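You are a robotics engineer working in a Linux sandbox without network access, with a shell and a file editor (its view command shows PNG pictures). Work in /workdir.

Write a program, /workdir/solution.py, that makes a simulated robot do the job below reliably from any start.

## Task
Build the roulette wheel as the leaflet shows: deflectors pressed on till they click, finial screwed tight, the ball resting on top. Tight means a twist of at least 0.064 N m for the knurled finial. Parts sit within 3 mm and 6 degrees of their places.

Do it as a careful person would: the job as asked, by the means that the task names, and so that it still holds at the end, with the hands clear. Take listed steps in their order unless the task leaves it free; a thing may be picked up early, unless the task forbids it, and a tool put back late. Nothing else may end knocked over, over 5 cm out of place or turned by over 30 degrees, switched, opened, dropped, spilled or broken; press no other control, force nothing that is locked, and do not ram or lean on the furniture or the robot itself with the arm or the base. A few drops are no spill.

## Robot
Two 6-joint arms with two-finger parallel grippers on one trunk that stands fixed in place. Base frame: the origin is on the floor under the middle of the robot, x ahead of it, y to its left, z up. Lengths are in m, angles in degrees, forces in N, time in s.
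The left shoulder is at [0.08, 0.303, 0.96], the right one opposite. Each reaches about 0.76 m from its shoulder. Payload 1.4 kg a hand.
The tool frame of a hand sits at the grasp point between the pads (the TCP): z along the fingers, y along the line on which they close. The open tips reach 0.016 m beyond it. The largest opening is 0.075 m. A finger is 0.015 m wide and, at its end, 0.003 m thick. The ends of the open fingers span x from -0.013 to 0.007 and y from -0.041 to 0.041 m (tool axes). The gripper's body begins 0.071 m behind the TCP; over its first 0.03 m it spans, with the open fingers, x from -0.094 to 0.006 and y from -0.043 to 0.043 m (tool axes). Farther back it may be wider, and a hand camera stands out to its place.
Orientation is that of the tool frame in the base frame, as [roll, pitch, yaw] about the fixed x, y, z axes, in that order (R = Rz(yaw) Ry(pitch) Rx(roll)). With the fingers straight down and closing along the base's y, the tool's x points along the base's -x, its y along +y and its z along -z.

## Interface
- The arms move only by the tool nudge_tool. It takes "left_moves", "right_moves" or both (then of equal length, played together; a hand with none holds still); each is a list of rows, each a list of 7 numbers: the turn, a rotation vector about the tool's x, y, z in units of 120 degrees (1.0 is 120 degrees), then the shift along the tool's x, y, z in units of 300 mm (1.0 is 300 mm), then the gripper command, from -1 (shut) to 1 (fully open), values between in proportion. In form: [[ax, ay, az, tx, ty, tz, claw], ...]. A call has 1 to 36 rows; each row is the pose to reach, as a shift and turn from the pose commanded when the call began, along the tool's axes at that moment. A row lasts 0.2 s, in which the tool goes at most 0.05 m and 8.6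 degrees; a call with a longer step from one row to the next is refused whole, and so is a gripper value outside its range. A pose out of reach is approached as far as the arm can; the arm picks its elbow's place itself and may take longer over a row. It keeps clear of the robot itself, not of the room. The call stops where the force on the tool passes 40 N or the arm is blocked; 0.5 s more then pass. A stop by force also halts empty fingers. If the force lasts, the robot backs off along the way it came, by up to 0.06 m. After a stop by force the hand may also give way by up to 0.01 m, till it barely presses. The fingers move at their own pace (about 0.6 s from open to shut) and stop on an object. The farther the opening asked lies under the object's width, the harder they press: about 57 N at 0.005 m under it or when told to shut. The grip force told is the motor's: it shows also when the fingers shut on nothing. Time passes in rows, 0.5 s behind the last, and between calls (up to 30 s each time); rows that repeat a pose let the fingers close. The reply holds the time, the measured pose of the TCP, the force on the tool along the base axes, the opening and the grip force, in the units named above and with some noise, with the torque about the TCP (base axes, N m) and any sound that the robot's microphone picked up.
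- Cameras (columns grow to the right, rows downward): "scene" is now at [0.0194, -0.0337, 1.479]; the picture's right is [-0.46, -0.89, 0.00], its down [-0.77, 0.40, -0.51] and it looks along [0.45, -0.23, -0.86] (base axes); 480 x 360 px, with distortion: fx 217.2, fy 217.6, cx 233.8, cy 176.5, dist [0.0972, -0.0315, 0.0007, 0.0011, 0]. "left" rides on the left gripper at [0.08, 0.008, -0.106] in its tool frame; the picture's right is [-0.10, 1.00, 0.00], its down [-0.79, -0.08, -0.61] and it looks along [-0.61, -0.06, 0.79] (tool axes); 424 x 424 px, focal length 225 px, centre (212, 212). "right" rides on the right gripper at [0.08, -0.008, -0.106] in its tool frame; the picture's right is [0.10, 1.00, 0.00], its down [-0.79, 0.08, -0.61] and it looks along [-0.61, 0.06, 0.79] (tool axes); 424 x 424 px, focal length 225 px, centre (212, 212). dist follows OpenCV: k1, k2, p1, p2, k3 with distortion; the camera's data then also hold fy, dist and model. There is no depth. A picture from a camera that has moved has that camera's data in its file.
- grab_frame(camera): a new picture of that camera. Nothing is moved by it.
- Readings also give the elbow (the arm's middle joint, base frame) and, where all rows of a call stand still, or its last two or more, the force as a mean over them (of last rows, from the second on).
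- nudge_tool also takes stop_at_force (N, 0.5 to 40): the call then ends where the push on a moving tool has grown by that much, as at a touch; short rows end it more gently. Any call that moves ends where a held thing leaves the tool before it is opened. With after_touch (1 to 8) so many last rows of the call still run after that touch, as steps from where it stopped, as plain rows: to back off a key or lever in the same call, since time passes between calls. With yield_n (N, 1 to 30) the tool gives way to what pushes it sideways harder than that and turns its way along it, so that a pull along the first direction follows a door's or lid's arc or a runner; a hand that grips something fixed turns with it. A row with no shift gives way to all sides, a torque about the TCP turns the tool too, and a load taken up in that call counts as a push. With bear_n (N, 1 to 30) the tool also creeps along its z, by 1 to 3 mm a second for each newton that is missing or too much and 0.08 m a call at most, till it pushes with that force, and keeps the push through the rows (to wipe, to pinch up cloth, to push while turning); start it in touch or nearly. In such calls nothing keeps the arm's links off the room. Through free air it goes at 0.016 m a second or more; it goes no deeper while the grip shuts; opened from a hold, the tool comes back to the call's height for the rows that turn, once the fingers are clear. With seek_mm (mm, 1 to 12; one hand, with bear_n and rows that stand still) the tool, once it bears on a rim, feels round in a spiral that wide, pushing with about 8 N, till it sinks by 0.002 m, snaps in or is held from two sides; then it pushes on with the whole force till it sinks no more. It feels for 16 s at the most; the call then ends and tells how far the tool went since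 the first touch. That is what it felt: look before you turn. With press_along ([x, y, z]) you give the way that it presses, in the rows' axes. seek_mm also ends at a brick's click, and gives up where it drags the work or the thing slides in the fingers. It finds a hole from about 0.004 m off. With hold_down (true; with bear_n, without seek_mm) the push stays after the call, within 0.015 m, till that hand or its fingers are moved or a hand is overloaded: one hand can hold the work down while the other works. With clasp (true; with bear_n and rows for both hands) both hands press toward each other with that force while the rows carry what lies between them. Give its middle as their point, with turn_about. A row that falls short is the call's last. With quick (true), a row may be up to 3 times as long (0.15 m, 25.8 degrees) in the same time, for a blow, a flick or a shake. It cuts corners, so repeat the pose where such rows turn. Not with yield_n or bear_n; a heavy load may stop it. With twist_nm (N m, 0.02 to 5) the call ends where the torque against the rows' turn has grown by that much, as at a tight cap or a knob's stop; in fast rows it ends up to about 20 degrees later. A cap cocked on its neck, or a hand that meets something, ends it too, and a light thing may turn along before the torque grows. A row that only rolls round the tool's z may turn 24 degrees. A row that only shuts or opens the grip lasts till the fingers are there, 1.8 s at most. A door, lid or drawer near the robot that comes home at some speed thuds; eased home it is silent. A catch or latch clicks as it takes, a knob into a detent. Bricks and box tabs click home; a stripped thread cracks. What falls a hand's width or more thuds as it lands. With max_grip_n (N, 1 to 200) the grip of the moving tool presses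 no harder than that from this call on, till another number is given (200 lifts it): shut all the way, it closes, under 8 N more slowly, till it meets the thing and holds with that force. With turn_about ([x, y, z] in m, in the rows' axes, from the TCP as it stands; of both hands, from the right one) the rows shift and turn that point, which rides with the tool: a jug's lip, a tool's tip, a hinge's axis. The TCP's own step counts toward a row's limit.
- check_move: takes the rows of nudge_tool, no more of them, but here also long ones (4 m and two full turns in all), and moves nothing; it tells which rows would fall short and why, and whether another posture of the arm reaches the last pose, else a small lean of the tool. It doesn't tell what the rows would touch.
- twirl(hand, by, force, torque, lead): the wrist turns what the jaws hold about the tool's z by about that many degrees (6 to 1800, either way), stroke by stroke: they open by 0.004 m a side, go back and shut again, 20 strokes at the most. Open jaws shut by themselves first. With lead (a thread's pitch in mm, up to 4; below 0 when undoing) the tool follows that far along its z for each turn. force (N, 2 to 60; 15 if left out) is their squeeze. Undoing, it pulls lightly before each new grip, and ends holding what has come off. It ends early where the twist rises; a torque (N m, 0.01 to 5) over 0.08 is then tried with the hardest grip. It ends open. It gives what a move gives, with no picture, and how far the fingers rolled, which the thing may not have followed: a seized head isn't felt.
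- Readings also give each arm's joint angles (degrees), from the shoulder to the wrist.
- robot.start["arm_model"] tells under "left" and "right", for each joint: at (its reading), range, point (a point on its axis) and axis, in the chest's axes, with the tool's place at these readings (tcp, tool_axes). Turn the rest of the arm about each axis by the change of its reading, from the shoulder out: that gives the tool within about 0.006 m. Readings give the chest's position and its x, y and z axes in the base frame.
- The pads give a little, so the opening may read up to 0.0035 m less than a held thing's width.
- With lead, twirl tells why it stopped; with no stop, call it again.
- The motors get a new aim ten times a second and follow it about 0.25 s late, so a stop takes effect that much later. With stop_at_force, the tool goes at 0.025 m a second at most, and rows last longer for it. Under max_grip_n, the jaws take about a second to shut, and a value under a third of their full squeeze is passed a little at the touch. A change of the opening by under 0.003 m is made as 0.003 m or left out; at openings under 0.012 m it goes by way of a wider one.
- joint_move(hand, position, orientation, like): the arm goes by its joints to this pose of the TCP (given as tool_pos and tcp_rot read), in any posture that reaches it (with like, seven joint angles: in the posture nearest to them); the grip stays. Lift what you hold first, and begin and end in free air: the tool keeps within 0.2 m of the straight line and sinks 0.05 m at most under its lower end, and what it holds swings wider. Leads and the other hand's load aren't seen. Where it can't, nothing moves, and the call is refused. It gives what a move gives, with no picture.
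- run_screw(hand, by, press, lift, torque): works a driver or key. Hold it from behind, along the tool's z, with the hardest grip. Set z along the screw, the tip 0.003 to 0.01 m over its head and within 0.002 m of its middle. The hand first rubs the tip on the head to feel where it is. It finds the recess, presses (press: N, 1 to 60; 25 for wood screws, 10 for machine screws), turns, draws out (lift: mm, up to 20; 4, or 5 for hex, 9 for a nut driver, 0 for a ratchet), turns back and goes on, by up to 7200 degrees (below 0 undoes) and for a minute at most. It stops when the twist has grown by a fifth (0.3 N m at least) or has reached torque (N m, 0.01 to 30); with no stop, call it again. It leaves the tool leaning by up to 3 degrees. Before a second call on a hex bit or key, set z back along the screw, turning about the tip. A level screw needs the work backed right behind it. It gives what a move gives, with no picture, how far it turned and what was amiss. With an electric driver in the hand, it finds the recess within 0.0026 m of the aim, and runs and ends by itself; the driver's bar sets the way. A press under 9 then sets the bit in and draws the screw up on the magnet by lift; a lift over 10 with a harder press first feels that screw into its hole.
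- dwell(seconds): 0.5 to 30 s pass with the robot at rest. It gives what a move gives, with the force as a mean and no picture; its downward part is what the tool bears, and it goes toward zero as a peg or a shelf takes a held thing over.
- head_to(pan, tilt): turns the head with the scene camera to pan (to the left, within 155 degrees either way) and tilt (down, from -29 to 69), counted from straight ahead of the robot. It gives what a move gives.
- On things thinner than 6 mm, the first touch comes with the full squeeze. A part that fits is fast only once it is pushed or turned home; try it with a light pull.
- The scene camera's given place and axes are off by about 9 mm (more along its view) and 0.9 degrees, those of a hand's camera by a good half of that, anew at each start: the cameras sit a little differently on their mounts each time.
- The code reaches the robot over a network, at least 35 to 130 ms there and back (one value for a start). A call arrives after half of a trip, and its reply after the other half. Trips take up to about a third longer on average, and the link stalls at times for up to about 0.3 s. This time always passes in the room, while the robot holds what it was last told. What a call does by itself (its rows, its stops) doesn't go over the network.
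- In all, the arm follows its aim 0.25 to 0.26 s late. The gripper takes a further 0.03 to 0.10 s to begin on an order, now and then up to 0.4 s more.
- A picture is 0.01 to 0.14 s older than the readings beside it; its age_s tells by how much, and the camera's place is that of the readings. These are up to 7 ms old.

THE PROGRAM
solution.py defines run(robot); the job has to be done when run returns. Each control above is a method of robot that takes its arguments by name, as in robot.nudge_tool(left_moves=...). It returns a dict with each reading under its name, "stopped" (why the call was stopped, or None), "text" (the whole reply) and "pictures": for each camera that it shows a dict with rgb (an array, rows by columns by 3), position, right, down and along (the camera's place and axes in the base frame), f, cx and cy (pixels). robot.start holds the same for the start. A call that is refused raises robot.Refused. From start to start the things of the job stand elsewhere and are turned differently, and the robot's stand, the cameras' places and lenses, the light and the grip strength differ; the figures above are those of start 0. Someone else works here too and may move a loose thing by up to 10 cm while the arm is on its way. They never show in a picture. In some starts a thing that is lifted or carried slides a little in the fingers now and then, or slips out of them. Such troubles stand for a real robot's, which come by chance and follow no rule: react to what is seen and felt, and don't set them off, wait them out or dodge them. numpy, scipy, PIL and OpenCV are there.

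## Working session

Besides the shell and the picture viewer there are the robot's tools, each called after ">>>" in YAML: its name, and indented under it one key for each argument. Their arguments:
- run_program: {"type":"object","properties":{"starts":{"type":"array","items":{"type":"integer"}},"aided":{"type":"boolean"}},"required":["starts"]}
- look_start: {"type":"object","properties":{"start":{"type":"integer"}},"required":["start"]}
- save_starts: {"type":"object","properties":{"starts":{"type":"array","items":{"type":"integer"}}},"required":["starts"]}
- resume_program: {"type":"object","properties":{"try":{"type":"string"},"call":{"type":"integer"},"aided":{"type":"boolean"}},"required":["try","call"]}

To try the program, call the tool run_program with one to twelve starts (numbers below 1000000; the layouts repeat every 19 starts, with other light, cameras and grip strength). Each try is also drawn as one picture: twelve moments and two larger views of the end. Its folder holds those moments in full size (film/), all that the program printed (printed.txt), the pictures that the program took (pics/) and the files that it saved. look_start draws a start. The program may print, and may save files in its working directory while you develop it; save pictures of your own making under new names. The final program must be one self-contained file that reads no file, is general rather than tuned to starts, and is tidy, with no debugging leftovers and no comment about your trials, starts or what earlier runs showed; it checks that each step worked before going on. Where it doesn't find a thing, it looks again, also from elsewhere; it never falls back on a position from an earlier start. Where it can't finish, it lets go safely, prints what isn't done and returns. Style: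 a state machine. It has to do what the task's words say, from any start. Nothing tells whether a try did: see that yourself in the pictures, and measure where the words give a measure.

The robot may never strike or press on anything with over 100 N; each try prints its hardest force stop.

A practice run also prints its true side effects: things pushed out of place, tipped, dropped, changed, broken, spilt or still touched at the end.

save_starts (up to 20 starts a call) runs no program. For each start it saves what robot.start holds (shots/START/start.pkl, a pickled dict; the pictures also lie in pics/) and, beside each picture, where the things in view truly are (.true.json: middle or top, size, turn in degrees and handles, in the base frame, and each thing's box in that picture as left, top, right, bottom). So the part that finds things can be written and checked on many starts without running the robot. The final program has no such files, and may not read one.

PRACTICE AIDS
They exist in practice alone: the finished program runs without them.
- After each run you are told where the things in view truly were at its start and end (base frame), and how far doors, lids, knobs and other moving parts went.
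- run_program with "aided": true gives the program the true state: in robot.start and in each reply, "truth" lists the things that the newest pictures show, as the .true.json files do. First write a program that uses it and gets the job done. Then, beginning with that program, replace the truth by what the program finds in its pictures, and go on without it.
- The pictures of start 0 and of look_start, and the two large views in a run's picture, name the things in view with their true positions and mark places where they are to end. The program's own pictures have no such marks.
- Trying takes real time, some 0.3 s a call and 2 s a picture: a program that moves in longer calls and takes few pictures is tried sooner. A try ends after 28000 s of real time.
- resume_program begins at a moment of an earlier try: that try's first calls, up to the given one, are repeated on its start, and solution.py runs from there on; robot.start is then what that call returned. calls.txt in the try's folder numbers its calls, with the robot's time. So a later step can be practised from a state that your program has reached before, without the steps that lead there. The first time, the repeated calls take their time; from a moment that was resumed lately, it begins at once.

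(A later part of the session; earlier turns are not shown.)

```bash
cd /workdir; cat src/c_models.py src/d_vision.py
```

```text
# ----------------------------------------------------------------- the kit, the leaflet, the hand

QUARTERS = np.arange(4) * math.pi / 2
PEG_RADIUS, PEG_BASE, SPINDLE_TOP = 104 * MM, 50.4 * MM, 124 * MM

DISH = Lathe((0, 0), (120, 0), (136, 15), (139, 40), (139, 60), (132, 65), (124.2, 62, 1),
             (122, 53), (87.5, 43.8, -1), (87.5, 8), (0, 8), sides=False)
SPINDLE = Lathe((0, 8), (5, 8), (5, 112), (3, 114), (3, 124), (0, 124), sides=False)
PEGS = [(Lathe((0, -1), (5.55, -1), (5.55, 0, 0), (0, 0)), pose(PEG_RADIUS * level(a) + PEG_BASE * UP))
        for a in QUARTERS]
BOWL = Shape(DISH, SPINDLE, *PEGS)
BARE_BOWL, PEGS_ALONE = Shape(DISH), Shape(*PEGS)
LEAFLET = Shape(Block(box((-210, 210), (-96.5, 96.5), (0,)) + box((-210, 210), (56.5,), (265,)), 0.02))

SPACER = Shape(Lathe((5.1, 0), (11, 0, 0), (11.1, 11.8, 0), (5.1, 11.4, -1)))
BEARING = Shape(Lathe((5, 0), (15, 0), (15, 10, 0), (11.9, 10, 0), (7.4, 10, 0), (4.9, 9.4, 0)))
WHEEL = Shape(Lathe((5, 0), (85, 0, 0), (85, 10, 0), (48.5, 10, 0), (12.2, 10), (12.2, 34, 0), (5, 34, 0)))
CONE = Shape(Lathe((12.3, 0), (49, 0), (49, 2, 0), (18.3, 16, 0), (17.3, 28, 0), (12.3, 28, 0)))
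TURRET = Shape(Lathe((5.2, 0), (18.2, 0, 0), (18.2, 2, 0), (11, 7.4, 0), (11, 21), (14.5, 23.5), (14.5, 25, 0),
                     (5.2, 25, 0)))
CROSS = Shape(
    Lathe((5.4, 0), (11.4, 0, 0), (11.4, 10, 0), (5.4, 10, 0)),
    *[(Lathe((0, 10), (2.3, 10), (2.3, 38), (0, 38)), pose(5.3 * MM * UP, swing_onto(UP, level(a))))
      for a in QUARTERS + math.pi / 4],
    *[(Ball(4.5), pose(41.3 * MM * level(a) + 5.3 * MM * UP)) for a in QUARTERS + math.pi / 4])
COLLAR = Shape(Lathe((5.3, 0), (10, 0, 0), (10.2, 6.9, 0), (5.3, 6.7, 0)))
FINIAL = Shape(Lathe((3, 0), (13.1, 0, 0), (13.1, 17.4, 0), (9.2, 24, 0), (5.5, 24, 0), (0, 18), (0, 14), (3, 14)))
BALL = Shape((Ball(8.1, 1), at_mm(0, 0, 8)))
STAND = Shape(Lathe((0, 0), (16, 0), (16, 4, 0), (7.3, 4, 0), (7.3, 12, 0), (0, 9)))


def diamond(length, flank, width, height):
    return box((-length, length), (0,), (height,)) + box((-flank, flank), (-width, width), (height,))


DEFLECTOR = Shape(Block(diamond(12.7, 4.1, 6.2, 0) + diamond(12.7, 4.1, 6.2, 7) + diamond(9.3, 2.9, 4.4, 10.3)))

# The hand, in the tool's frame; a finger's y counts from its pad.
FULL_OPENING, TIP = 0.075, 0.016
FINGER = Block([(6.4, 0, 16), (6.4, 3, 16), (-7.2, 0, 16), (-7.2, 3, 16), (6, 7.5, -11), (6, 23, -48),
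                (9.4, 22, -56), (6, 0, -56), (-62, 0, -48), (-62, 20, -52)])
FINGER_LINES = np.array([[(5.8, 3.2, 13.4), (5.8, 6.8, -6.8)], [(5.8, 8.7, -13.8), (5.85, 21.25, -44.0)],
                         [(6.6, 22.45, -49.1), (9.0, 21.3, -54.2)], [(3.0, -0.4, 14.25), (-4.5, -0.2, 14.4)],
                         [(-9.6, -0.05, 11.75), (-40.3, 1.5, -23.4)]]) * MM
PALM_LINE = np.array([(4.4, -19, -75), (4.6, 34, -75)]) * MM
PALM = Block(box((-94, 6), (-46, 46), (-58, -101)), 8 * MM)
MOTOR = Block(box((-74, -14), (-30, 30), (-101, -200)), 15 * MM)
CAMERA = Block(box((103.5,), (-10, 10), (-124, -136)) + box((92,), (-24, 24), (-110, -140))
               + box((70,), (-28, 28), (-100, -140)), 8 * MM)
CAMERA_BAR = Block(box((-14, 80), (-12, 12), (-110, -122)), 10 * MM)


def sides(points, opening):
    """Points of one finger, for both fingers."""
    return [(points + [0, opening / 2, 0]) * [1, sign, 1] for sign in (1, -1)]


def hand_points(opening):
    return np.vstack(sides(FINGER.points, opening) + [b.points for b in (PALM, MOTOR, CAMERA, CAMERA_BAR)]
                     + [grid(np.arange(-80, 0, 14), np.arange(-35, 36, 14), [-68]) * MM])


@dataclass(eq=False)
class Thing:
    """A shape at a place: on the table, or relative to the arm or thing that carries it."""
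    shape: Shape
    place: np.ndarray = None
    carrier: object = None
    name: str = 'bowl'

    @property
    def pose(self):
        return self.carrier.pose @ self.place if self.carrier else self.place

    @property
    def centre(self):
        return apply(self.pose, self.shape.centre[None])[0]

    def local(self, points):
        T = self.pose
        return (points - pos(T)) @ axes(T)

    def hides(self, points, eye):
        return self.shape.hides(self.local(points), self.local(eye))

    def hand_over(self, carrier):
        T = self.pose
        self.carrier, self.place = carrier, inv(carrier.pose) @ T if carrier else T


def clearance(points, things, enough=0.03):
    """The least distance from the things for each set of points, told up to `enough`."""
    least = np.full(points.shape[:-1], float(enough))
    for thing in things:
        near = norm(points - thing.centre) < thing.shape.reach + enough
        if near.any():
            least[near] = np.minimum(least[near], thing.shape.distance(thing.local(points[near])))
    return least.min(-1)


def orange(image):
    """From 0 to 1: how much a colour is that of light wood or brass."""
    r, g, b = np.moveaxis(image, -1, 0)
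    return np.clip(np.minimum((g - b) / 0.15, (r - g) / 0.12) / (r + 25), 0, 1) * np.clip(r / 70, 0, 1)


def red(image):
    r, g, b = np.moveaxis(image, -1, 0)
    return np.clip(np.minimum((r - 2 * g + np.minimum(g, b)) / 0.25, (r - b) / 0.15 - 1.3 * (r + 25)) / (r + 25), 0, 1)


def green(image):
    r, g, b = np.moveaxis(image, -1, 0)
    return np.clip((g - np.maximum(r, b)) / (g + 25) / 0.15 - 0.3, 0, 1)


def white(image):
    return np.log(image.min(-1) + 10) / 1.2


def jagged(image):
    """Bare metal has no colour of its own, but it shows corners and glints."""
    light = cv2.GaussianBlur(np.log(image.mean(-1) + 30), (0, 0), 0.8)
    corners = np.sqrt(np.maximum(cv2.cornerMinEigenVal(light, 5), 0))
    glint = cv2.dilate(light, np.ones((9, 9))) - cv2.medianBlur(np.uint8(40 * light), 41) / 40
    return np.clip((corners - 2 * np.median(corners)) / 0.04, 0, 1) * np.clip(glint / 0.12 - 0.4, 0, 1)


@dataclass(eq=False)
class Kind:
    """A kind of part: how it looks, how it is held and where it goes.  Lengths are given in mm."""
    name: str
    shape: Shape
    paint: object          # its colour,
    ring: tuple            # and the radius and height of a circle on it that shows this colour
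    least: float           # the score from which a fit counts
    width: float           # between the fingers
    lows: tuple            # how far above its base the fingertips may be
    seat: float            # the height of its base in the bowl
    gate: float = 124      # the top of what it goes over
    copies: int = 36       # in how many turns it looks alike
    yaws: tuple = (0,)     # the ways to grip it within one such turn, in degrees
    leans: tuple = ()      # how else than flat it may lie, in degrees
    floors: tuple = (0,)   # how high above the table it may rest

    def __post_init__(self):
        self.ring, self.width, self.lows, self.seat, self.gate, self.floors = (
            np.multiply(length, MM) for length in (self.ring, self.width, self.lows, self.seat, self.gate, self.floors))
        self.period = 2 * math.pi / self.copies
        self.radius, self.height = norm(self.shape.points[:, :2]).max(), self.shape.points[:, 2].max()
        self.yaw, self.pitch, low = (grid(self.yaws, np.arange(-35, 63, 4), self.lows) * [DEG, DEG, 1]).T
        R, edge = hand_axes(self.yaw, self.pitch), 3 * MM * np.clip(self.pitch / (20 * DEG), -1, 1)
        rise = low + (6.8 * MM - abs(edge)) * abs(np.sin(self.pitch))
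        self.pinch = low - self.lows[0]
        self.drop = max(0.0, 0.046 - self.seat - self.lows[0])    # any deeper, the spindle would meet the palm
        self.turns = upright((0, 0, 0), np.arange(self.copies) * self.period)
        self.grasps = self.turns[:, None] @ pose(np.outer(rise, UP) - edge[:, None] * R[..., 0] - TIP * R[..., 2], R)

    def rests(self, place, flat):
        """The poses in which it may lie at a place on the table: flat, or else leaning."""
        yaws = np.arange(0, self.period - DEG, 12 * DEG) if self.copies > 1 else [0]
        leaning = np.multiply(self.leans, DEG), np.arange(12) * 30 * DEG
        lean, yaw, floor = grid(*(([0], yaws) if flat else leaning), self.floors).T
        R = rot(np.outer(yaw, UP)) @ rot(np.outer(lean, [0, 1, 0]))
        T = pose(place - R @ self.shape.centre, R)
        return raised(T, TABLE + floor - apply(T, self.shape.points)[..., 2].min(-1))


# The plainest come first: what is found is masked in the search for the rest.
KINDS = {kind.name: kind for kind in (
    Kind('wheel', WHEEL, red, (62, 10), 0.38, 24.4, (16, 27), 30, copies=1, yaws=tuple(range(0, 360, 10))),
    Kind('cone', CONE, orange, (30, 10), 0.65, 35, (18,), 40, gate=64, leans=(9,)),
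    Kind('turret', TURRET, orange, (9, 13), 0.5, 28, (14,), 68, leans=(9, 24, 90)),
    Kind('finial', FINIAL, orange, (7, 12), 0.48, 26.2, (5,), 113, leans=(24, 90)),
    Kind('bearing', BEARING, red, (10, 10), 0.55, 30, (2.5,), 20),
    Kind('collar', COLLAR, red, (7.5, 7), 0.65, 20, (2,), 104),
    Kind('ball', BALL, white, (3, 16), 1.15, 16, (4.5,), 134.8, gate=134.8, floors=(10, 0)),
    Kind('spacer', SPACER, white, (8, 12), 0.8, 22, (2.5,), 8, leans=(90,)),
    Kind('cross', CROSS, jagged, (9, 10), 0.3, 22.8, (2.5,), 93, copies=4),
    Kind('deflector', DEFLECTOR, jagged, (5, 7), 0.24, 12.4, (2,), 50.2, gate=56.2, copies=2, yaws=(0, 36, -36)))}


class Part(Thing):
    def __init__(self, kind):
        super().__init__(kind.shape)
        self.kind, self.name = kind, kind.name
        self.grasp = self.gripped = None
        self.inspected, self.tried = False, []    # looked at closely where it lies; the closing lines tried there

    @property
    def askew(self):
        return tilt_of(self.pose) > 4 * DEG and self.name != 'ball'


# -------------------------------------------------------------------------------------- vision

def sample(image, pixels):
    """Bilinear values of an image at an array of (column, row) positions."""
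    flat = pixels.reshape(-1, 2).astype(np.float32)
    padded = np.vstack([flat, np.zeros((-len(flat) % 1024 + 1024, 2), np.float32)]).reshape(-1, 1024, 2)
    values = cv2.remap(image, padded, None, cv2.INTER_LINEAR, borderMode=cv2.BORDER_REPLICATE)
    return values.reshape(padded.size // 2, -1)[:len(flat)].reshape(*pixels.shape[:-1], -1)


class View:
    """A picture with the pose of its pinhole camera."""

    def __init__(self, rgb, camera, focal, centre):
        self.image = rgb.astype(np.float32)
        self.camera, self.focal, self.centre = camera, focal, np.asarray(centre, float)
        self.open = np.zeros(rgb.shape[:2], np.uint8)
        self.open[3:-3, 3:-3] = 1
        self.fields = {}
        self.grain = 1.5 * np.median(np.abs(cv2.Laplacian(self.image, cv2.CV_32F))) / 4.5

    @property
    def eye(self):
        return pos(self.camera)

    def project(self, points):
        local = (points - self.eye) @ axes(self.camera)
        return local[..., :2] / np.maximum(local[..., 2:], 1e-3) * self.focal + self.centre

    def land(self, pixels, height):
        """Where the rays of these pixels meet a level plane."""
        flat = (np.asarray(pixels, float) - self.centre) / self.focal
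        rays = np.concatenate([flat, np.ones_like(flat[..., :1])], -1) @ axes(self.camera).T
        return self.eye + rays * (height - self.eye[2]) / np.minimum(rays[..., 2:], -1e-3)

    def cover(self, points, margin=2):
        """Leaves out the part of the picture that the convex hull of these points takes up."""
        hull = cv2.convexHull(np.int32(np.clip(self.project(points), -9999, 9999).round()))
        cv2.fillConvexPoly(self.open, hull, 0)
        cv2.polylines(self.open, [hull], True, 0, 2 * margin + 1)

    def cover_shape(self, shape, T, margin=3):
        for solid, place in shape.solids:
            points = apply(T @ place, solid.points)
            points = points[(points - self.eye) @ self.camera[:3, 2] > 0.02]
            if len(points):
                self.cover(points, margin)
        self.fields = {}

    def shows(self, pixels):
        return sample(self.open, pixels)[..., 0] > 0

    def in_sight(self, points, others):
        seen = self.shows(self.project(points))
        for other in others:
            seen[seen] = ~other.hides(points[seen], self.eye)
        return seen

    def takes_in(self, places):
        """Which places of the table it sees from near and steeply enough to tell small things."""
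        near = norm(places - self.eye) < min(0.46, 2 * (self.eye[2] - TABLE))
        return near & (abs(self.project(places) - self.centre).max(-1) < self.centre.max())

    def field(self, blur):
        """The direction of the edge at each pixel, as its doubled angle, whatever the contrast."""
        if blur not in self.fields:
            gx, gy = (cv2.Sobel(self.image, cv2.CV_32F, *d, scale=0.125) for d in ((1, 0), (0, 1)))
            xx, yy, xy = dot(gx, gx), dot(gy, gy), dot(gx, gy)
            energy = cv2.GaussianBlur(xx + yy, (0, 0), 1.5) + 2 + 4 * self.grain ** 2
            angles = np.dstack([xx - yy, 2 * xy]) * (self.open / energy)[..., None]
            self.fields[blur] = cv2.GaussianBlur(angles.astype(np.float32), (0, 0), blur)
        return self.fields[blur]

    def outline(self, shape, T, others=(), every=2.5, whole=False):
        """The edges that the shape shows at this pose, in its own frame, `every` pixels apart."""
        eye = (self.eye - pos(T)) @ axes(T)
        edges = shape.edges(eye, every * norm(eye - shape.centre) / self.focal)
        return edges if whole else edges[self.in_sight(apply(T, edges[:, :3]), others)]

    def trace(self, edges, T):
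        """Pixels and normals of the edges; a normal points to the brighter side, where known."""
        pixels = self.project(apply(T, edges[:, :3]))
        along = unit(self.project(apply(T, edges[:, :3] + 1e-4 * edges[:, 3:6])) - pixels)
        return pixels, along[..., ::-1] * [1, -1] * np.where(edges[:, 6:] < 0, -1, 1)

    def agreement(self, pixels, normals, blur):
        """From -1 to 1: how well the picture's edges run along the given ones."""
        f, (x, y) = sample(self.field(blur), pixels), np.moveaxis(normals, -1, 0)
        return f[..., 0] * (x * x - y * y) + f[..., 1] * 2 * x * y

    def score(self, edges, T, blur=0.7):
        return self.agreement(*self.trace(edges, T), blur).sum(-1) / max(len(edges), 1)

    def score_shifts(self, edges, T, shifts, blur):
        normals = self.trace(edges, T)[1]
        pixels = self.project(apply(T, edges[:, :3]) + shifts[:, None])
        return self.agreement(pixels, normals, blur).sum(-1) / max(len(edges), 1)

    def edge_offsets(self, pixels, normals, sided, reach):
        """How far along each normal the likeliest edge lies, and its strength."""
        span = np.arange(-reach - 1.5, reach + 1.51, 0.25)
        line = pixels[:, None] + span[:, None] * normals[:, None]
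        across = normals[:, None, ::-1] * [1, -1]
        profile = sum(sample(self.image, line + k * across) for k in (-1, 0, 1)) / 3
        change, span = profile[:, 6:] - profile[:, :-6], span[3:-3]
        strength = np.where(sided[:, None] & (change.sum(-1) < 0), 0, norm(change))
        peak = np.zeros(strength.shape, bool)
        peak[:, 2:-2] = (strength[:, 2:-2] >= strength[:, 1:-3]) & (strength[:, 2:-2] > strength[:, 3:-1])
        best = np.argmax(peak * np.sqrt(strength) * np.exp(-0.5 * (span / (0.8 * reach)) ** 2), 1)
        rows, found = np.arange(len(best)), best > 0
        a, b, c = (strength[rows, np.maximum(best, 2) + k] for k in (-2, 0, 2))
        return span[best] + 0.5 * np.clip(0.5 * (a - c) / np.minimum(a - 2 * b + c, -1e-6), -1, 1), b * found

    def equations(self, edges, T, reach):
        """Linear equations for the step that lays the edges on the picture's."""
        pixels, normals = self.trace(edges, T)
        offsets, strength = self.edge_offsets(pixels, normals, edges[:, 6] != 0, reach)
        points = apply(T, edges[:, :3])
        depth = (points - self.eye) @ self.camera[:3, 2]
        slope = np.column_stack([self.focal * normals, -dot(normals, pixels - self.centre)])
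        slope = (slope / depth[:, None]) @ axes(self.camera).T
        weights = strength ** 2 / (strength ** 2 + (4 + 4 * self.grain) ** 2)
        return np.hstack([slope, np.cross(points - pos(T), slope)]), offsets, weights


@dataclass
class Fit:
    pose: np.ndarray
    covariance: np.ndarray
    score: float
    count: int


def fit(sights, start, prior, covariance, reaches, others=(), noise=0.5):
    """Refines a pose on the edges in (view, shape) pairs, from a prior pose and its covariance."""
    T, known = start, np.linalg.inv(covariance)
    total = known
    for reach in reaches:
        outlines = [(view, view.outline(shape, T, others)) for view, shape in sights]
        if sum(len(edges) for _, edges in outlines) < 8:
            return Fit(start, covariance, 0.0, 0)
        J, offsets, weights = map(np.concatenate, zip(*[view.equations(edges, T, reach)
                                                        for view, edges in outlines if len(edges)]))
        step = np.zeros(6)
        for scale in np.linspace(1, 0.3, 4) * reach:
            w = weights / (1 + ((offsets - J @ step) / scale) ** 2) / noise ** 2
            total = known + (J.T * w) @ J
            step = np.linalg.solve(total, J.T @ (w * offsets) + known @ gap(prior, T))
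        T = moved(T, step)
    score = sum(view.score(edges, T) * len(edges) for view, edges in outlines) / len(J)
    return Fit(T, np.linalg.inv(total), float(score), len(J))


def search(view, shape, prior, covariance, others=(), count=1200):
    """The pose that fits best within the prior's spread: draws, keeps the best and draws round them."""
    size = view.focal * shape.reach / norm(view.eye - pos(prior))
    edges = view.outline(shape, prior, others, every=np.clip(size / 15, 2, 9))
    if len(edges) < 8:
        return Fit(prior, covariance, 0.0, 0)
    sizes, directions = np.linalg.eigh(covariance)
    root = (directions * np.sqrt(np.maximum(sizes, 0))).T
    draws = np.random.default_rng(0).normal(size=(count, 6))
    blur = float(np.clip(view.focal * math.sqrt(np.trace(covariance[:2, :2])) / norm(view.eye - pos(prior)) / 5, 1, 3))
    kept = np.zeros((1, 6))
    for scale in (1.6, 0.5, 0.2, 0.08):
        tried = np.resize(kept, draws.shape) + scale * draws
        scores = view.score(edges, moved(prior, tried @ root), round(max(1, blur * min(2 * scale, 1))))
        kept = tried[np.argsort(0.004 * dot(tried, tried) - scores)[:count // 40]]
    return fit([(view, shape)], moved(prior, kept[0] @ root), prior, covariance, (2.5, 1.5, 1.5), others)


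def misreading(eye, thing, distrust=1):
    """The covariance of what a picture gets wrong about a thing, above all a small one's distance."""
    ray = thing.centre - eye
    blur = 0.3 * norm(ray) / 225
    covariance = variances(spread(blur, blur / thing.shape.reach))
    covariance[:3, :3] += np.outer(ray, ray) * (distrust * blur / thing.shape.reach) ** 2
    return covariance


def variances(*sigmas):
    return np.diag(np.hstack(sigmas) ** 2)


def standing(shift, turn):
    """The covariance of a pose that rests flat on the table."""
    return variances([shift, shift, 0.2 * MM, 0.1 * DEG, 0.1 * DEG, turn])


def camera_of(picture):
    R = np.column_stack([picture['right'], picture['down'], picture['along']])
    return pose(picture['position'], Rotation.from_matrix(R).as_matrix())


def head_view(picture):
    f, centre = picture['f'], np.array([picture['cx'], picture['cy']]) - 0.5
    lens = np.array([[f, 0, centre[0]], [0, picture.get('fy', f), centre[1]], [0, 0, 1]])
    square = np.array([[f, 0, centre[0]], [0, f, centre[1]], [0, 0, 1]])
    rgb = cv2.undistort(picture['rgb'], lens, np.asarray(picture.get('dist', np.zeros(5))), None, square)
    return View(rgb, camera_of(picture), f, centre)


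def fit_mount(nominal, views):
    """The camera's pose on the hand, from the fingers' edges in its views."""
    sights = []
    for view in views:
        lines = np.vstack(sides(FINGER_LINES, view.opening) + [PALM_LINE[None]])
        sights.append((View(view.image, np.eye(4), view.focal, view.centre), Shape(Wire(apply(inv(nominal), lines)))))
    shifts = grid(steps(9 * MM, MM), steps(9 * MM, MM), steps(24 * MM, 1.5 * MM))
    scores = sum(view.score_shifts(view.outline(shape, np.eye(4), every=7), np.eye(4), shifts, 1.5)
                 for view, shape in sights[:3])
    found = fit(sights, pose(shifts[scores.argmax()]), np.eye(4), variances(spread(8 * MM, 0.4 * DEG)),
                (3, 2, 1.5, 1.5))
    return nominal @ inv(found.pose), found.score


def spot_bowl(view):
    """The bowl in a picture from afar: a ring of light wood, dark within and without."""
    places = grid(np.arange(0.1, 1.0, 0.008), np.arange(-1.0, 1.0, 0.008), [TABLE])
    places = places[view.shows(view.project(places))]
    wood = (orange(view.image) * view.open).astype(np.float32)

    def share(radius, height):
        ring = radius * level(np.arange(24) * math.pi / 12) + height * UP
        return sample(wood, view.project(places[:, None] + ring)).mean((1, 2))

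    scores = share(0.106, 0.052) - (share(0.06, 0.045) + share(0.155, 0.06)) / 2
    T = pose(places[scores.argmax()])
    found = fit([(view, BOWL)], T, T, variances([0.03, 0.03, 2 * MM], [0.01] * 3), (3, 2, 1.5))
    return pos(found.pose), scores.max()


def spot_leaflet(view, bowl):
    """The leaflet behind the bowl: a bright leaning rectangle that faces it."""
    light = np.log(view.image.min(-1) + 20).astype(np.float32)
    u, v = grid(np.linspace(-1, 1, 9), np.linspace(-1, 1, 7)).T
    rim = np.maximum(abs(u), abs(v)) == 1

    def face(grow):
        up = 0.5 + v[rim] * (0.5 + grow / 0.306)
        return np.column_stack([u[rim] * (0.21 + grow), 0.153 * up - 0.0965, 0.265 * up])

    def contrast(T, width):
        inner, outer = (sample(light, view.project(apply(T, face(g))))[..., 0] for g in (-width, width))
        return np.clip(inner - outer, -0.3, 0.8).mean(-1)

    yaw, aside, back = grid(heading(bowl) - math.pi / 2 + steps(100, 4) * DEG,
                            steps(0.21, 0.015), np.arange(0.24, 0.44, 0.015)).T
    T = upright(bowl + aside[:, None] * level(yaw) + back[:, None] * level(yaw + math.pi / 2), yaw)
    best = T[contrast(T, 0.016).argmax()]
    for size, width in ((0.005, 0.009), (0.002, 0.005)):
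        x, y, yaw = grid(steps(4, 1), steps(4, 1), steps(4, 1)).T * size
        T = moved(best, np.column_stack([x, y, 0 * x, 0 * x, 0 * x, 4 * yaw]))
        scores = contrast(T, width)
        best = T[scores.argmax()]
    return best, scores.max()


def judged(view, kind, found):
    """Bare metal is known by its edges alone, so these must fit better where it is than beside it."""
    if kind.paint is jagged and found.count:
        beside = 0.012 * level(np.arange(48) * 7.5 * DEG)
        found.score -= max(view.score_shifts(view.outline(kind.shape, found.pose), found.pose, beside, 0.7).max(), 0)
    return found


def likely_places(view, kind, count):
    """Places on the table that have more of a kind's colour than their surroundings."""
    paint, ring = np.float32(kind.paint(view.image)), level(np.arange(20) * math.pi / 10)
    places = grid(view.eye[0] + steps(0.36, 3 * MM), view.eye[1] + steps(0.36, 3 * MM), [TABLE])
    places = places[view.takes_in(places)]

    def mean(radius):
        pixels = view.project(places[:, None] + radius * ring + kind.ring[1] * UP)
        shown = view.shows(pixels)
        return (sample(paint, pixels)[..., 0] * shown).sum(1) / np.maximum(shown.sum(1), 1), shown.mean(1)

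    (inner, inner_shown), (outer, outer_shown) = mean(kind.ring[0]), mean(kind.radius + 8 * MM)
    contrast = (inner - outer) * (inner_shown > 0.55) * (outer_shown > 0.25)
    for _ in range(count):
        if contrast.max(initial=0) > 0.4:
            place = places[contrast.argmax()]
            contrast[norm(places - place) < np.clip(kind.radius, 0.02, 0.04)] = 0
            yield place


def spot_part(view, kind, place):
    """The best fit of a kind of part near a place, however it rests there."""
    span = np.clip(0.6 * kind.shape.reach, 7 * MM, 15 * MM)
    shifts = grid(steps(span, 1.2 * MM), steps(span, 1.2 * MM), [0])
    every = np.clip(view.focal * kind.shape.reach / norm(view.eye - place) / 8, 2, 9)

    def coarse(T):
        scores = view.score_shifts(view.outline(kind.shape, T, every=every, whole=True), T, shifts, 1.0)
        return scores.max(), pose(pos(T) + shifts[scores.argmax()], axes(T))

    def fine(T, lean):
        found = fit([(view, kind.shape)], T, T, variances([4 * MM, 4 * MM, 3 * MM, lean, lean, 10 * DEG]),
                    (2.5, 1.5, 1.5))
        found.score *= min(1, found.count / (0.7 * len(view.outline(kind.shape, found.pose, whole=True))))
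        return judged(view, kind, found)

    def best(flat):
        starts = sorted(map(coarse, kind.rests(place, flat)), key=lambda start: -start[0])
        return max((fine(T, (1 if flat else 8) * DEG) for _, T in starts[:2]), key=lambda found: found.score)

    flat = best(True)
    leaning = best(False) if kind.leans else flat
    return leaning if leaning.score > flat.score + 0.1 and tilt_of(leaning.pose) > 4 * DEG else flat


def green_pocket(view, T):
    """Where the green pocket lies on a wheel at this pose; None if it does not show."""
    angles = np.arange(360) * DEG
    pixels = view.project(apply(T, np.multiply.outer([0.056, 0.061, 0.066], level(angles)) + 10 * MM * UP))
    share = (green(sample(view.image, pixels)) * view.shows(pixels)).mean(0)
    near = abs(wrap(angles - angles[:, None])) < 8 * DEG
    sums = near @ share
    return heading((share * near[sums.argmax()]) @ level(angles)) if sums.max() > 4 else None
```

```bash
cd /workdir; cat src/e_arm.py; sed -n 1,200p src/f_bench.py
```

```text
# --------------------------------------------------------------------------- calibration and arms

class Trouble(Exception):
    """A step did not work out as planned."""


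class Calibration:
    """A Kalman filter over the errors of both arms' readings and the places of the things seen.

    An arm's errors: six joint offsets, shift and tilt of its base, the give of three joints under
    weight, a step in the tool's frame, and what is left over in each joint at the present posture.
    """
    LEFT_OVER = np.full(6, 0.12 * DEG)
    SIGMAS = np.hstack([np.array([0.8, 0.6, 0.6, 2.5, 1.5, 4]) * DEG, [5 * MM] * 3, [0.3 * DEG, 0.5 * DEG],
                        [0.001, 0.002, 0.003], spread(0.8 * MM, 0.25 * DEG), LEFT_OVER])
    SIZE = len(SIGMAS)

    def __init__(self):
        self.errors = np.zeros((2, self.SIZE))
        self.errors[:, 10:14] = -0.7 * DEG, 0.0008, 0, 0.0055
        self.things, self.postures = [], np.zeros((2, 6))
        self.covariance = variances(self.SIGMAS, self.SIGMAS)

    def span(self, item):
        if isinstance(item, Thing):
            return 2 * self.SIZE + 6 * self.things.index(item) + np.arange(6)
        return item.index * self.SIZE + np.arange(self.SIZE)

    def put(self, thing, T, covariance):
        """Starts afresh with a thing at about this pose."""
        if thing not in self.things:
            self.things.append(thing)
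            self.covariance = np.pad(self.covariance, (0, 6))
        span = self.span(thing)
        thing.carrier, thing.place = None, T
        self.covariance[span], self.covariance[:, span] = 0, 0
        self.covariance[np.ix_(span, span)] = covariance

    def hand(self, arm, q, errors=None):
        """The true pose of the tool at these angles of the joints."""
        e = self.errors[arm.index] if errors is None else errors
        bent = q + e[..., :6] + e[..., 20:]
        bent[..., 1:4] += e[..., 11:14] * arm.chain.weight_torques(q)[..., 1:4]
        base = pose(arm.chain.base + e[..., 6:9], rot(e[..., 9:11] @ np.eye(2, 3))) @ pose(-arm.chain.base)
        return base @ arm.chain.forward(bent) @ pose(e[..., 14:17], rot(e[..., 17:20]))

    def visit(self, arm, q):
        """Turns to another posture: what was left over at the last one fades as the joints move on."""
        keep, rest = math.exp(-norm(q - self.postures[arm.index]) / (40 * DEG)), self.span(arm)[-6:]
        self.postures[arm.index] = q
        self.errors[arm.index, -6:] *= keep
        self.covariance[rest] *= keep
        self.covariance[:, rest] *= keep
        self.covariance[rest, rest] += (1 - keep ** 2) * self.LEFT_OVER ** 2

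    def slopes(self, view, thing):
        """How a thing seems to step in a view with each of the unknowns."""
        hands = self.hand(view.arm, view.links, self.errors[view.arm.index] + 1e-5 * np.eye(self.SIZE))
        slopes = np.zeros((6, len(self.covariance)))
        slopes[:, self.span(view.arm)] = gap(view.hand @ inv(hands) @ thing.pose, thing.pose).T / 1e-5
        slopes[:, self.span(thing)] = np.eye(6)
        return slopes

    def doubt(self, view, thing):
        """How far from its pose a thing may seem to be in a view."""
        view.recall()
        slopes = self.slopes(view, thing)
        return slopes @ self.covariance @ slopes.T + misreading(view.eye, thing)

    def learn(self, view, thing, found):
        """Takes in a fit that began from the thing's pose and its doubt."""
        doubt = self.doubt(view, thing)
        gain = self.covariance @ self.slopes(view, thing).T @ np.linalg.inv(doubt)
        change = gain @ gap(found.pose, thing.pose)
        self.covariance -= gain @ (doubt - found.covariance) @ gain.T
        self.errors += change[:2 * self.SIZE].reshape(2, -1)
        for other, step in zip(self.things, change[2 * self.SIZE:].reshape(-1, 6)):
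            if other.place is not None and not other.carrier:
                other.place = moved(other.place, step)
        view.recall()

    def save(self):
        return self.errors.copy(), self.covariance.copy(), self.postures.copy(), [t.place for t in self.things]

    def restore(self, saved):
        self.errors, self.covariance, self.postures, places = saved
        for thing, place in zip(self.things, places):
            thing.place = place


class HandView(View):
    """A picture of a hand's camera, which keeps the posture that it was taken in."""

    def __init__(self, arm, picture):
        super().__init__(picture['rgb'], None, picture['f'], (picture['cx'] - 0.5, picture['cy'] - 0.5))
        self.arm, self.links, self.opening = arm, arm.links, arm.opening
        self.recall()

    def recall(self):
        """Brings the camera's pose up to date with the calibration."""
        self.arm.calibration.visit(self.arm, self.links)
        self.hand = self.arm.calibration.hand(self.arm, self.links)
        self.camera = self.hand @ self.arm.mount

    def without_hand(self):
        self.recall()
        for corners in sides(FINGER.corners, self.opening) + [PALM.corners]:
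            self.cover(apply(self.hand, corners))
        self.fields = {}
        return self

    def share_in_sight(self, thing):
        """How much of a thing's outline lies in the open part of the picture, if it is near enough."""
        self.recall()
        edges = self.outline(thing.shape, thing.pose, every=5, whole=True)
        points = apply(thing.pose, edges[:, :3])
        return np.mean(self.shows(self.project(points)) & (norm(points - self.eye) < 0.5)) if len(points) else 0.0

    def spot(self, kind, place):
        """The best fit of a kind of part near a place, with its pose in the hand's frame."""
        found = spot_part(self, kind, place)
        found.pose = inv(self.hand) @ found.pose
        return found


class Arm:
    """One arm: its readings, its command, its camera, and its moves in true poses."""
    ROW_SHIFT, ROW_TURN, MOST_ROWS = 0.04, 7.5 * DEG, 36
    PLAY = np.array([0.14, 0, 0, 0, 0.09, 0.04]) * DEG
    STIFFNESS = np.array([80, 80, 80, 10, 10, 10])
    DEAD = PLAY + np.array([0.14, 0.32, 0.18, 0.14, 0.16, 0.18]) * DEG

    def __init__(self, robot, side, calibration):
        self.robot, self.side, self.calibration = robot, side, calibration
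        self.index, self.sign = (0, 1) if side == 'left' else (1, -1)
        self.chain = Chain(np.add(robot.start['chest position'], [0.06, 0.3 * self.sign, 0]))
        self.q, self.play, self.sounds = None, np.zeros(6), ''
        self.take(robot.start)
        self.command, self.sag, self.taken_up = self.read, np.zeros(6), np.zeros(6)
        self.claw = 1.0
        self.held = None
        self.mount = self.first_mount = inv(self.read) @ camera_of(robot.start['pictures'][side])

    def take(self, reply):
        self.reply = reply
        turn = Rotation.from_euler('xyz', reply[self.side + '_tcp_rot'], degrees=True)
        self.read = pose(reply[self.side + '_tool_pos'], turn.as_matrix())
        self.opening = reply[self.side + '_gripper_width']
        self.force = np.array(reply[self.side + '_force'])
        self.sounds += str(reply.get('heard') or '')
        before, self.q = self.q, self.chain.inverse(self.read)
        if before is not None:
            self.play = np.clip(self.play - (self.q - before), -self.PLAY, self.PLAY)
        self.calibration.visit(self, self.links)

    @property
    def links(self):
        """The joints' angles, which trail the motors' by their play."""
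        return self.q + self.play

    @property
    def pose(self):
        return self.calibration.hand(self, self.links)

    def distance(self, places):
        return norm((places - self.chain.base)[..., :2])

    def joints_for(self, T):
        """The joints' angles at which the tool has this true pose."""
        read = T @ inv(self.pose) @ self.read
        for _ in range(3):
            q = self.chain.inverse(read)
            read = T @ inv(self.calibration.hand(self, q)) @ self.chain.forward(q)
        return self.chain.inverse(read)

    def reaches(self, T):
        """The joints' slack at true poses."""
        return self.chain.slack(self.joints_for(T))

    def send(self, commands, touching=False, **options):
        """Runs through commanded poses, a row each.  In free air, notes how the joints sag."""
        for first in range(0, len(commands), self.MOST_ROWS):
            batch = np.array(commands[first:first + self.MOST_ROWS])
            relative = inv(self.command) @ batch
            rows = np.column_stack([rotvec(axes(relative)) / (120 * DEG), pos(relative) / 0.3,
                                    np.full(len(batch), self.claw)])
            self.take(self.robot.nudge_tool(**{self.side + '_moves': rows.tolist()}, **options))
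            for turn in np.diff(self.chain.inverse(np.array([self.command, *batch])), axis=0):
                self.taken_up = np.clip(self.taken_up + turn, -self.DEAD, self.DEAD)
            self.command = batch[-1]
            if self.reply['stopped']:
                self.command = self.read
                return False
        if not touching:
            self.sag += 0.7 * (self.chain.inverse(self.command) - self.links - self.taken_up - self.sag)
        return True

    def eased(self, path, pace=1.0):
        """The poses of path(0..1) in rows that begin and end gently."""
        fine = gap(path(np.linspace(0, 1, 21)[1:]), path(np.linspace(0, 1, 21)[:-1]))
        rows = 20 * max(norm(fine[:, :3]).max() / self.ROW_SHIFT, norm(fine[:, 3:]).max() / self.ROW_TURN) / pace
        speeds = np.ones(max(1, math.ceil(rows)))
        if len(speeds) > 1:
            speeds = np.hstack([0.4, speeds, 0.5, 0.15])
        return path(np.cumsum(speeds) / speeds.sum())

    def swing(self, goal, pace=1.0):
        """Goes to a posture, straight in the joints' space."""
        for _ in range(5):
            q = self.chain.inverse(self.command)
            if self.send(self.eased(lambda u: self.chain.forward(q + np.outer(u, goal + self.sag - q)), pace)):
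                return
            if not self.chain.strain(self.q):
                break
            pace = min(pace, 0.4)
        raise Trouble(f'the {self.side} arm was stopped: {self.reply["stopped"]}')

    def glide(self, command, pace=1.0, **options):
        """Moves the commanded pose in a straight line."""
        step = gap(command, self.command)
        return self.send(self.eased(lambda u: moved(self.command, np.outer(u, step)), pace), **options)

    def line(self, T, pace=0.3, push=(0, 0, 0), **options):
        """Takes the tool straight to a true pose, there to push with the fingertips by a force."""
        goal = self.joints_for(T)
        take_up = np.clip(self.taken_up + 3 * (goal - self.links), -self.DEAD, self.DEAD)
        give = np.hstack([push, np.cross(TIP * T[:3, 2], push)]) @ self.chain.jacobian(goal) / self.STIFFNESS
        return self.glide(self.chain.forward(goal + self.sag + take_up + give), pace, **options)

    def miss(self, T):
        """How far the fingertips are from a pose; height counts less, a degree as a millimetre."""
        tips = pose([0, 0, TIP])
        step = gap(T @ tips, self.pose @ tips)
        return max(norm(step[:2]), abs(step[2]) / 1.5, norm(step[3:] * [1, 1, 0.5]) * 0.7 * MM / DEG)

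    def settle(self, T, within=0.7 * MM):
        """Moves and corrects till the soft joints have truly brought the tool to a pose."""
        sag, misses = self.sag.copy(), [self.miss(T)]
        while misses[-1] > within and len(misses) < 8:
            self.line(T)
            misses.append(self.miss(T))
            if len(misses) > 2 and min(misses[-2:]) > max(3 * MM, 0.75 * misses[-2]):
                self.sag = sag
                trace('blocked', np.array(misses) / MM, self.force)
                raise Trouble(f'something is in the way of the {self.side} hand')

    def rise(self, height, **options):
        self.line(raised(self.pose, height), **options)

    def dab(self, T):
        """Comes down through a pose by the shoulder alone, which is surer than by three sticking joints."""
        shoulder = np.eye(6)[1]
        turn = shoulder / self.distance(pos(T))
        self.settle(self.calibration.hand(self, self.joints_for(T) - 3 * MM * turn), 0.5 * MM)
        goal = self.chain.inverse(self.command) + 11 * MM * turn + shoulder * (self.DEAD - self.taken_up)
        self.glide(self.chain.forward(goal), 0.2, touching=True)

    def set_opening(self, opening, **options):
        self.claw = float(np.clip(2 * opening / FULL_OPENING - 1, -1, 1))
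        self.send([self.command] * 2, touching=True, **options)

    def picture(self):
        return HandView(self, self.robot.grab_frame(camera=self.side)['pictures'][self.side])

    def view(self):
        return self.picture().without_hand()

    def clearance(self, T, things, floor=0.0):
        """How near the hand, with what it holds, comes to the things at true poses."""
        points = hand_points(self.opening)
        if self.held:
            points = np.vstack([points, apply(self.held.place, self.held.shape.points)])
        points = apply(T, points)
        return np.minimum(clearance(points, things), points[..., 2].min(-1) - TABLE - floor)


# ------------------------------------------------------------------------- the bench and its motions

class Bench:
    """What is known of the table, and the moves and looks that do not touch anything."""
    PARKED = np.array([55, -20, 100, 80, 0, 0]) * DEG

    def __init__(self, robot):
        self.robot = robot
        self.calibration = Calibration()
        self.arms = [Arm(robot, side, self.calibration) for side in ('right', 'left')]
        self.bowl, self.leaflet = Thing(BOWL), Thing(LEAFLET, name='leaflet')
        self.parts = [Part(kind) for kind in KINDS.values() for _ in range(4 if kind.name == 'deflector' else 1)]
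        self.leads, self.suspects, self.mistaken = [], [], {}
        self.border = None
        self.working = None
        self.calibrated = set()
        self.bowl_found = False
        self.random = np.random.default_rng(0)

    def things(self, *without):
        """All that stands on the table."""
        return [thing for thing in [self.bowl, self.leaflet] + self.parts
                if thing.place is not None and thing not in without and thing.carrier not in self.arms]

    def loose(self, *without):
        return [thing for thing in self.things(self.bowl, self.leaflet, *without) if not thing.carrier]

    # ---- moving through the air

    def parking(self, arm):
        return self.PARKED * [arm.sign, 1, 1, 1, 1, 1]

    def use(self, arm):
        """One arm works at a time; the other waits out of the way."""
        if self.working not in (None, arm):
            self.travel(self.working, self.calibration.hand(self.working, self.parking(self.working)))
        self.working = arm

    def detours(self, arm, T):
        """Postures above a pose and nearer to the shoulder, with what each costs."""
        up, back = grid([0, 0.03, 0.07, 0.12, 0.18], [0, 0.03, 0.08, 0.16]).T
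        inward = -level(heading(pos(T) - arm.chain.base))
        q = arm.joints_for(pose(pos(T) + np.outer(up, UP) + np.outer(back, inward), axes(T)))
        usable = arm.chain.slack(q) > min(2 * DEG, arm.chain.slack(q[0]) - 1e-6)
        strain = np.maximum(arm.chain.strain(q) - arm.chain.strain(q[0]), 0)
        return q[usable], (up + 1.3 * back + 0.2 * strain)[usable]

    def travel(self, arm, goal, margin=0.022, pace=1.0):
        """Takes the hand to a true pose, over and round whatever is in the way."""
        self.use(arm)
        things = self.things()

        def room(q):
            return arm.clearance(self.calibration.hand(arm, q), things, floor=0.025)

        def is_free(a, b, least):
            count = 3 + int(abs(b - a).max() / (2.5 * DEG))
            return np.all(room(np.linspace(a, b, count)) > least)

        (exits, exit_costs), (entries, entry_costs) = self.detours(arm, arm.pose), self.detours(arm, goal)
        first, last = exits[0], entries[0]
        if arm.chain.slack(last) < 0:
            raise Trouble('a pose is out of reach')
        near_start, near_goal = (min(margin, room(q) - 2 * MM) for q in (first, last))
        short = norm(pos(goal) - pos(arm.pose)) < 0.08
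        if is_free(first, last, min(near_start, near_goal) if short else margin):
            return arm.swing(last, pace=pace)
        exit_room, entry_room = room(exits), room(entries)
        for k in np.argsort(np.add.outer(exit_costs, entry_costs), axis=None):
            i, j = divmod(k, len(entries))
            if (min(exit_room[i], entry_room[j]) > margin and is_free(first, exits[i], near_start)
                    and is_free(entries[j], last, near_goal) and is_free(exits[i], entries[j], margin)):
                for q in [exits[i]] * bool(i) + [entries[j]] * bool(j):
                    arm.swing(q, pace)
                return arm.swing(last, pace)
        raise Trouble('no free way for the hand')

    # ---- looking

    def viewpoints(self, arm, target, distance, yaw=None, pitch=0.0, aim=18 * DEG):
        """Hand poses from which the camera sees the target below the fingers, the best first."""
        radial = heading(target - arm.chain.base)
        turn, tip, farther = grid(steps(120, 10) * DEG, np.arange(0, 61, 6) * DEG, [1, 1.2, 1.5, 2]).T
        R = hand_axes(radial + turn, tip)
        ray = np.array([-math.sin(aim), 0, math.cos(aim)])
        T = pose(target - np.einsum('nij,nj->ni', R, pos(arm.mount) + np.outer(distance * farther, ray)), R)
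        q = arm.joints_for(T)
        order = np.argsort(abs(wrap(radial + turn - (radial if yaw is None else yaw))) + 2 * abs(tip - pitch)
                           + 3 * farther + arm.chain.strain(q))
        screens = [Thing(BARE_BOWL, self.bowl.pose), self.leaflet]
        for k in order[(arm.chain.slack(q[order]) > 6 * DEG) & (q[order, 2] > 38 * DEG)]:
            eye = pos(T[k] @ arm.mount)
            if (not any(screen.hides(target[None], eye)[0] for screen in screens)
                    and arm.clearance(T[k], self.things(), floor=0.025) > 0.022):
                yield T[k]

    def look_at(self, arm, target, distance, **wishes):
        for T in self.viewpoints(arm, target, distance, **wishes):
            self.travel(arm, T)
            return arm.view()
        raise Trouble('no place to look from')

    def arm_for(self, place):
        """The arm that is best put to look at a place, ready to do so."""
        arm = min(self.arms, key=lambda arm: arm.distance(place) - 0.1 * (arm is self.working)
                  - 0.1 * (arm in self.calibrated) + 0.3 * (arm.distance(place) > 0.68))
        self.calibrate(arm)
        return arm

    def accept(self, view, thing, found, least):
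        """Takes a fit into the calibration, if it is good and no great surprise."""
        step = gap(found.pose, thing.pose)
        surprise = step @ np.linalg.solve(self.calibration.doubt(view, thing), step)
        trace('see', thing.name, found.score, found.count, surprise, step / spread(MM, DEG))
        if found.score < least or found.count < 15 or surprise > 30:
            return False
        self.calibration.learn(view, thing, found)
        return True

    def see_bowl(self, view):
        doubt, prior = self.calibration.doubt(view, self.bowl), self.bowl.pose
        others = [part for part in self.parts if part.carrier]
        start = search(view, BARE_BOWL, prior, doubt, others).pose
        play = min(3 / math.sqrt(np.linalg.inv(doubt)[5, 5]), math.pi / 4)
        if play > 2.5 * DEG:
            turns = steps(play, 0.25 * DEG)
            pegs = view.outline(PEGS_ALONE, start, whole=True)
            scores = view.score(pegs, start @ upright((0, 0, 0), turns), 1) - 0.1 * (turns / play) ** 2
            start = start @ upright((0, 0, 0), turns[scores.argmax()])
        return self.accept(view, self.bowl, fit([(view, BOWL)], start, prior, doubt, (2, 1.5), others), 0.7)

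    def see(self, view, thing):
        """Tells whether a view shows a thing at about its place, and learns from that."""
        if thing is self.bowl:
            return self.see_bowl(view)
        found = search(view, thing.shape, thing.pose, self.calibration.doubt(view, thing), self.things(thing))
        if thing is self.leaflet:
            return self.accept(view, thing, found, 0.7)
        seen = self.accept(view, thing, judged(view, thing.kind, found), thing.kind.least)
        if seen and thing.name == 'wheel':
            thing.place = thing.place @ upright((0, 0, 0), green_pocket(view, thing.pose) or 0.0)
        return seen

    def check_bowl(self, view):
        if not self.see_bowl(view):
            self.bowl_found = False
            raise Trouble('the bowl is not where it was')

    def close_view(self, arm, part, turn=0.0):
        return self.look_at(arm, part.centre, 0.17 + part.kind.radius, yaw=heading(part.centre - arm.chain.base) + turn)

    def see_held(self, view):
        """Finds how the part lies between the fingers."""
        part, turn = view.arm.held, np.kron(np.eye(2), axes(view.hand))
        prior = view.hand @ part.gripped
        play = turn @ variances(np.array([1.5, 0.4, 0.8]) * MM, np.array([0.4, 2, 1.5]) * DEG) @ turn.T
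        found = search(view, part.shape, prior, play + misreading(view.eye, part))
        doubt = play + misreading(view.eye, part, 5)
        part.place = inv(view.hand) @ moved(prior, play @ np.linalg.solve(doubt, gap(found.pose, prior)))
        trace('held', found.score, found.count, gap(part.place, part.gripped) / spread(MM, DEG))
        return found.score

    # ---- finding the bowl

    def park(self):
        """Takes both arms up and aside, before anything is known of the table."""
        for arm in self.arms:
            arm.glide(raised(arm.read, max(1.04 - arm.read[2, 3], 0.001)))
            arm.swing(self.parking(arm))

    def head_look(self, pan, tilt):
        self.robot.head_to(pan=float(pan), tilt=float(tilt))
        return head_view(self.robot.grab_frame(camera='scene')['pictures']['scene'])

    def spot_bowl(self):
        """The bowl and the leaflet, as the head's camera sees them."""
        self.use(None)
        first = self.robot.start['head pan, tilt'][0]
        for turn in (0, -30, 30, -60, 60):
            view = self.head_look(first + turn, 50)
            place, score = spot_bowl(view)
            if score > 0.5:
                if self.calibrated:
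                    return place, self.leaflet.pose
                leaflet, contrast = spot_leaflet(view, place)
                if contrast > 0.25:
                    return place, leaflet
        raise Trouble('the bowl and the leaflet were not found')

    def find_bowl(self):
        """Finds the bowl from afar, then exactly.  At first, its side that faces the leaflet is the back."""
        place, leaflet = self.spot_bowl()
        if not self.calibrated:
            self.calibration.put(self.leaflet, leaflet, standing(0.015, 3 * DEG))
        front = self.bowl if self.calibrated else self.leaflet
        self.calibration.put(self.bowl, upright([*place[:2], TABLE], heading(front.pose[:, 0])),
                             standing(0.015, 12 * DEG))
        if self.calibrated:
```

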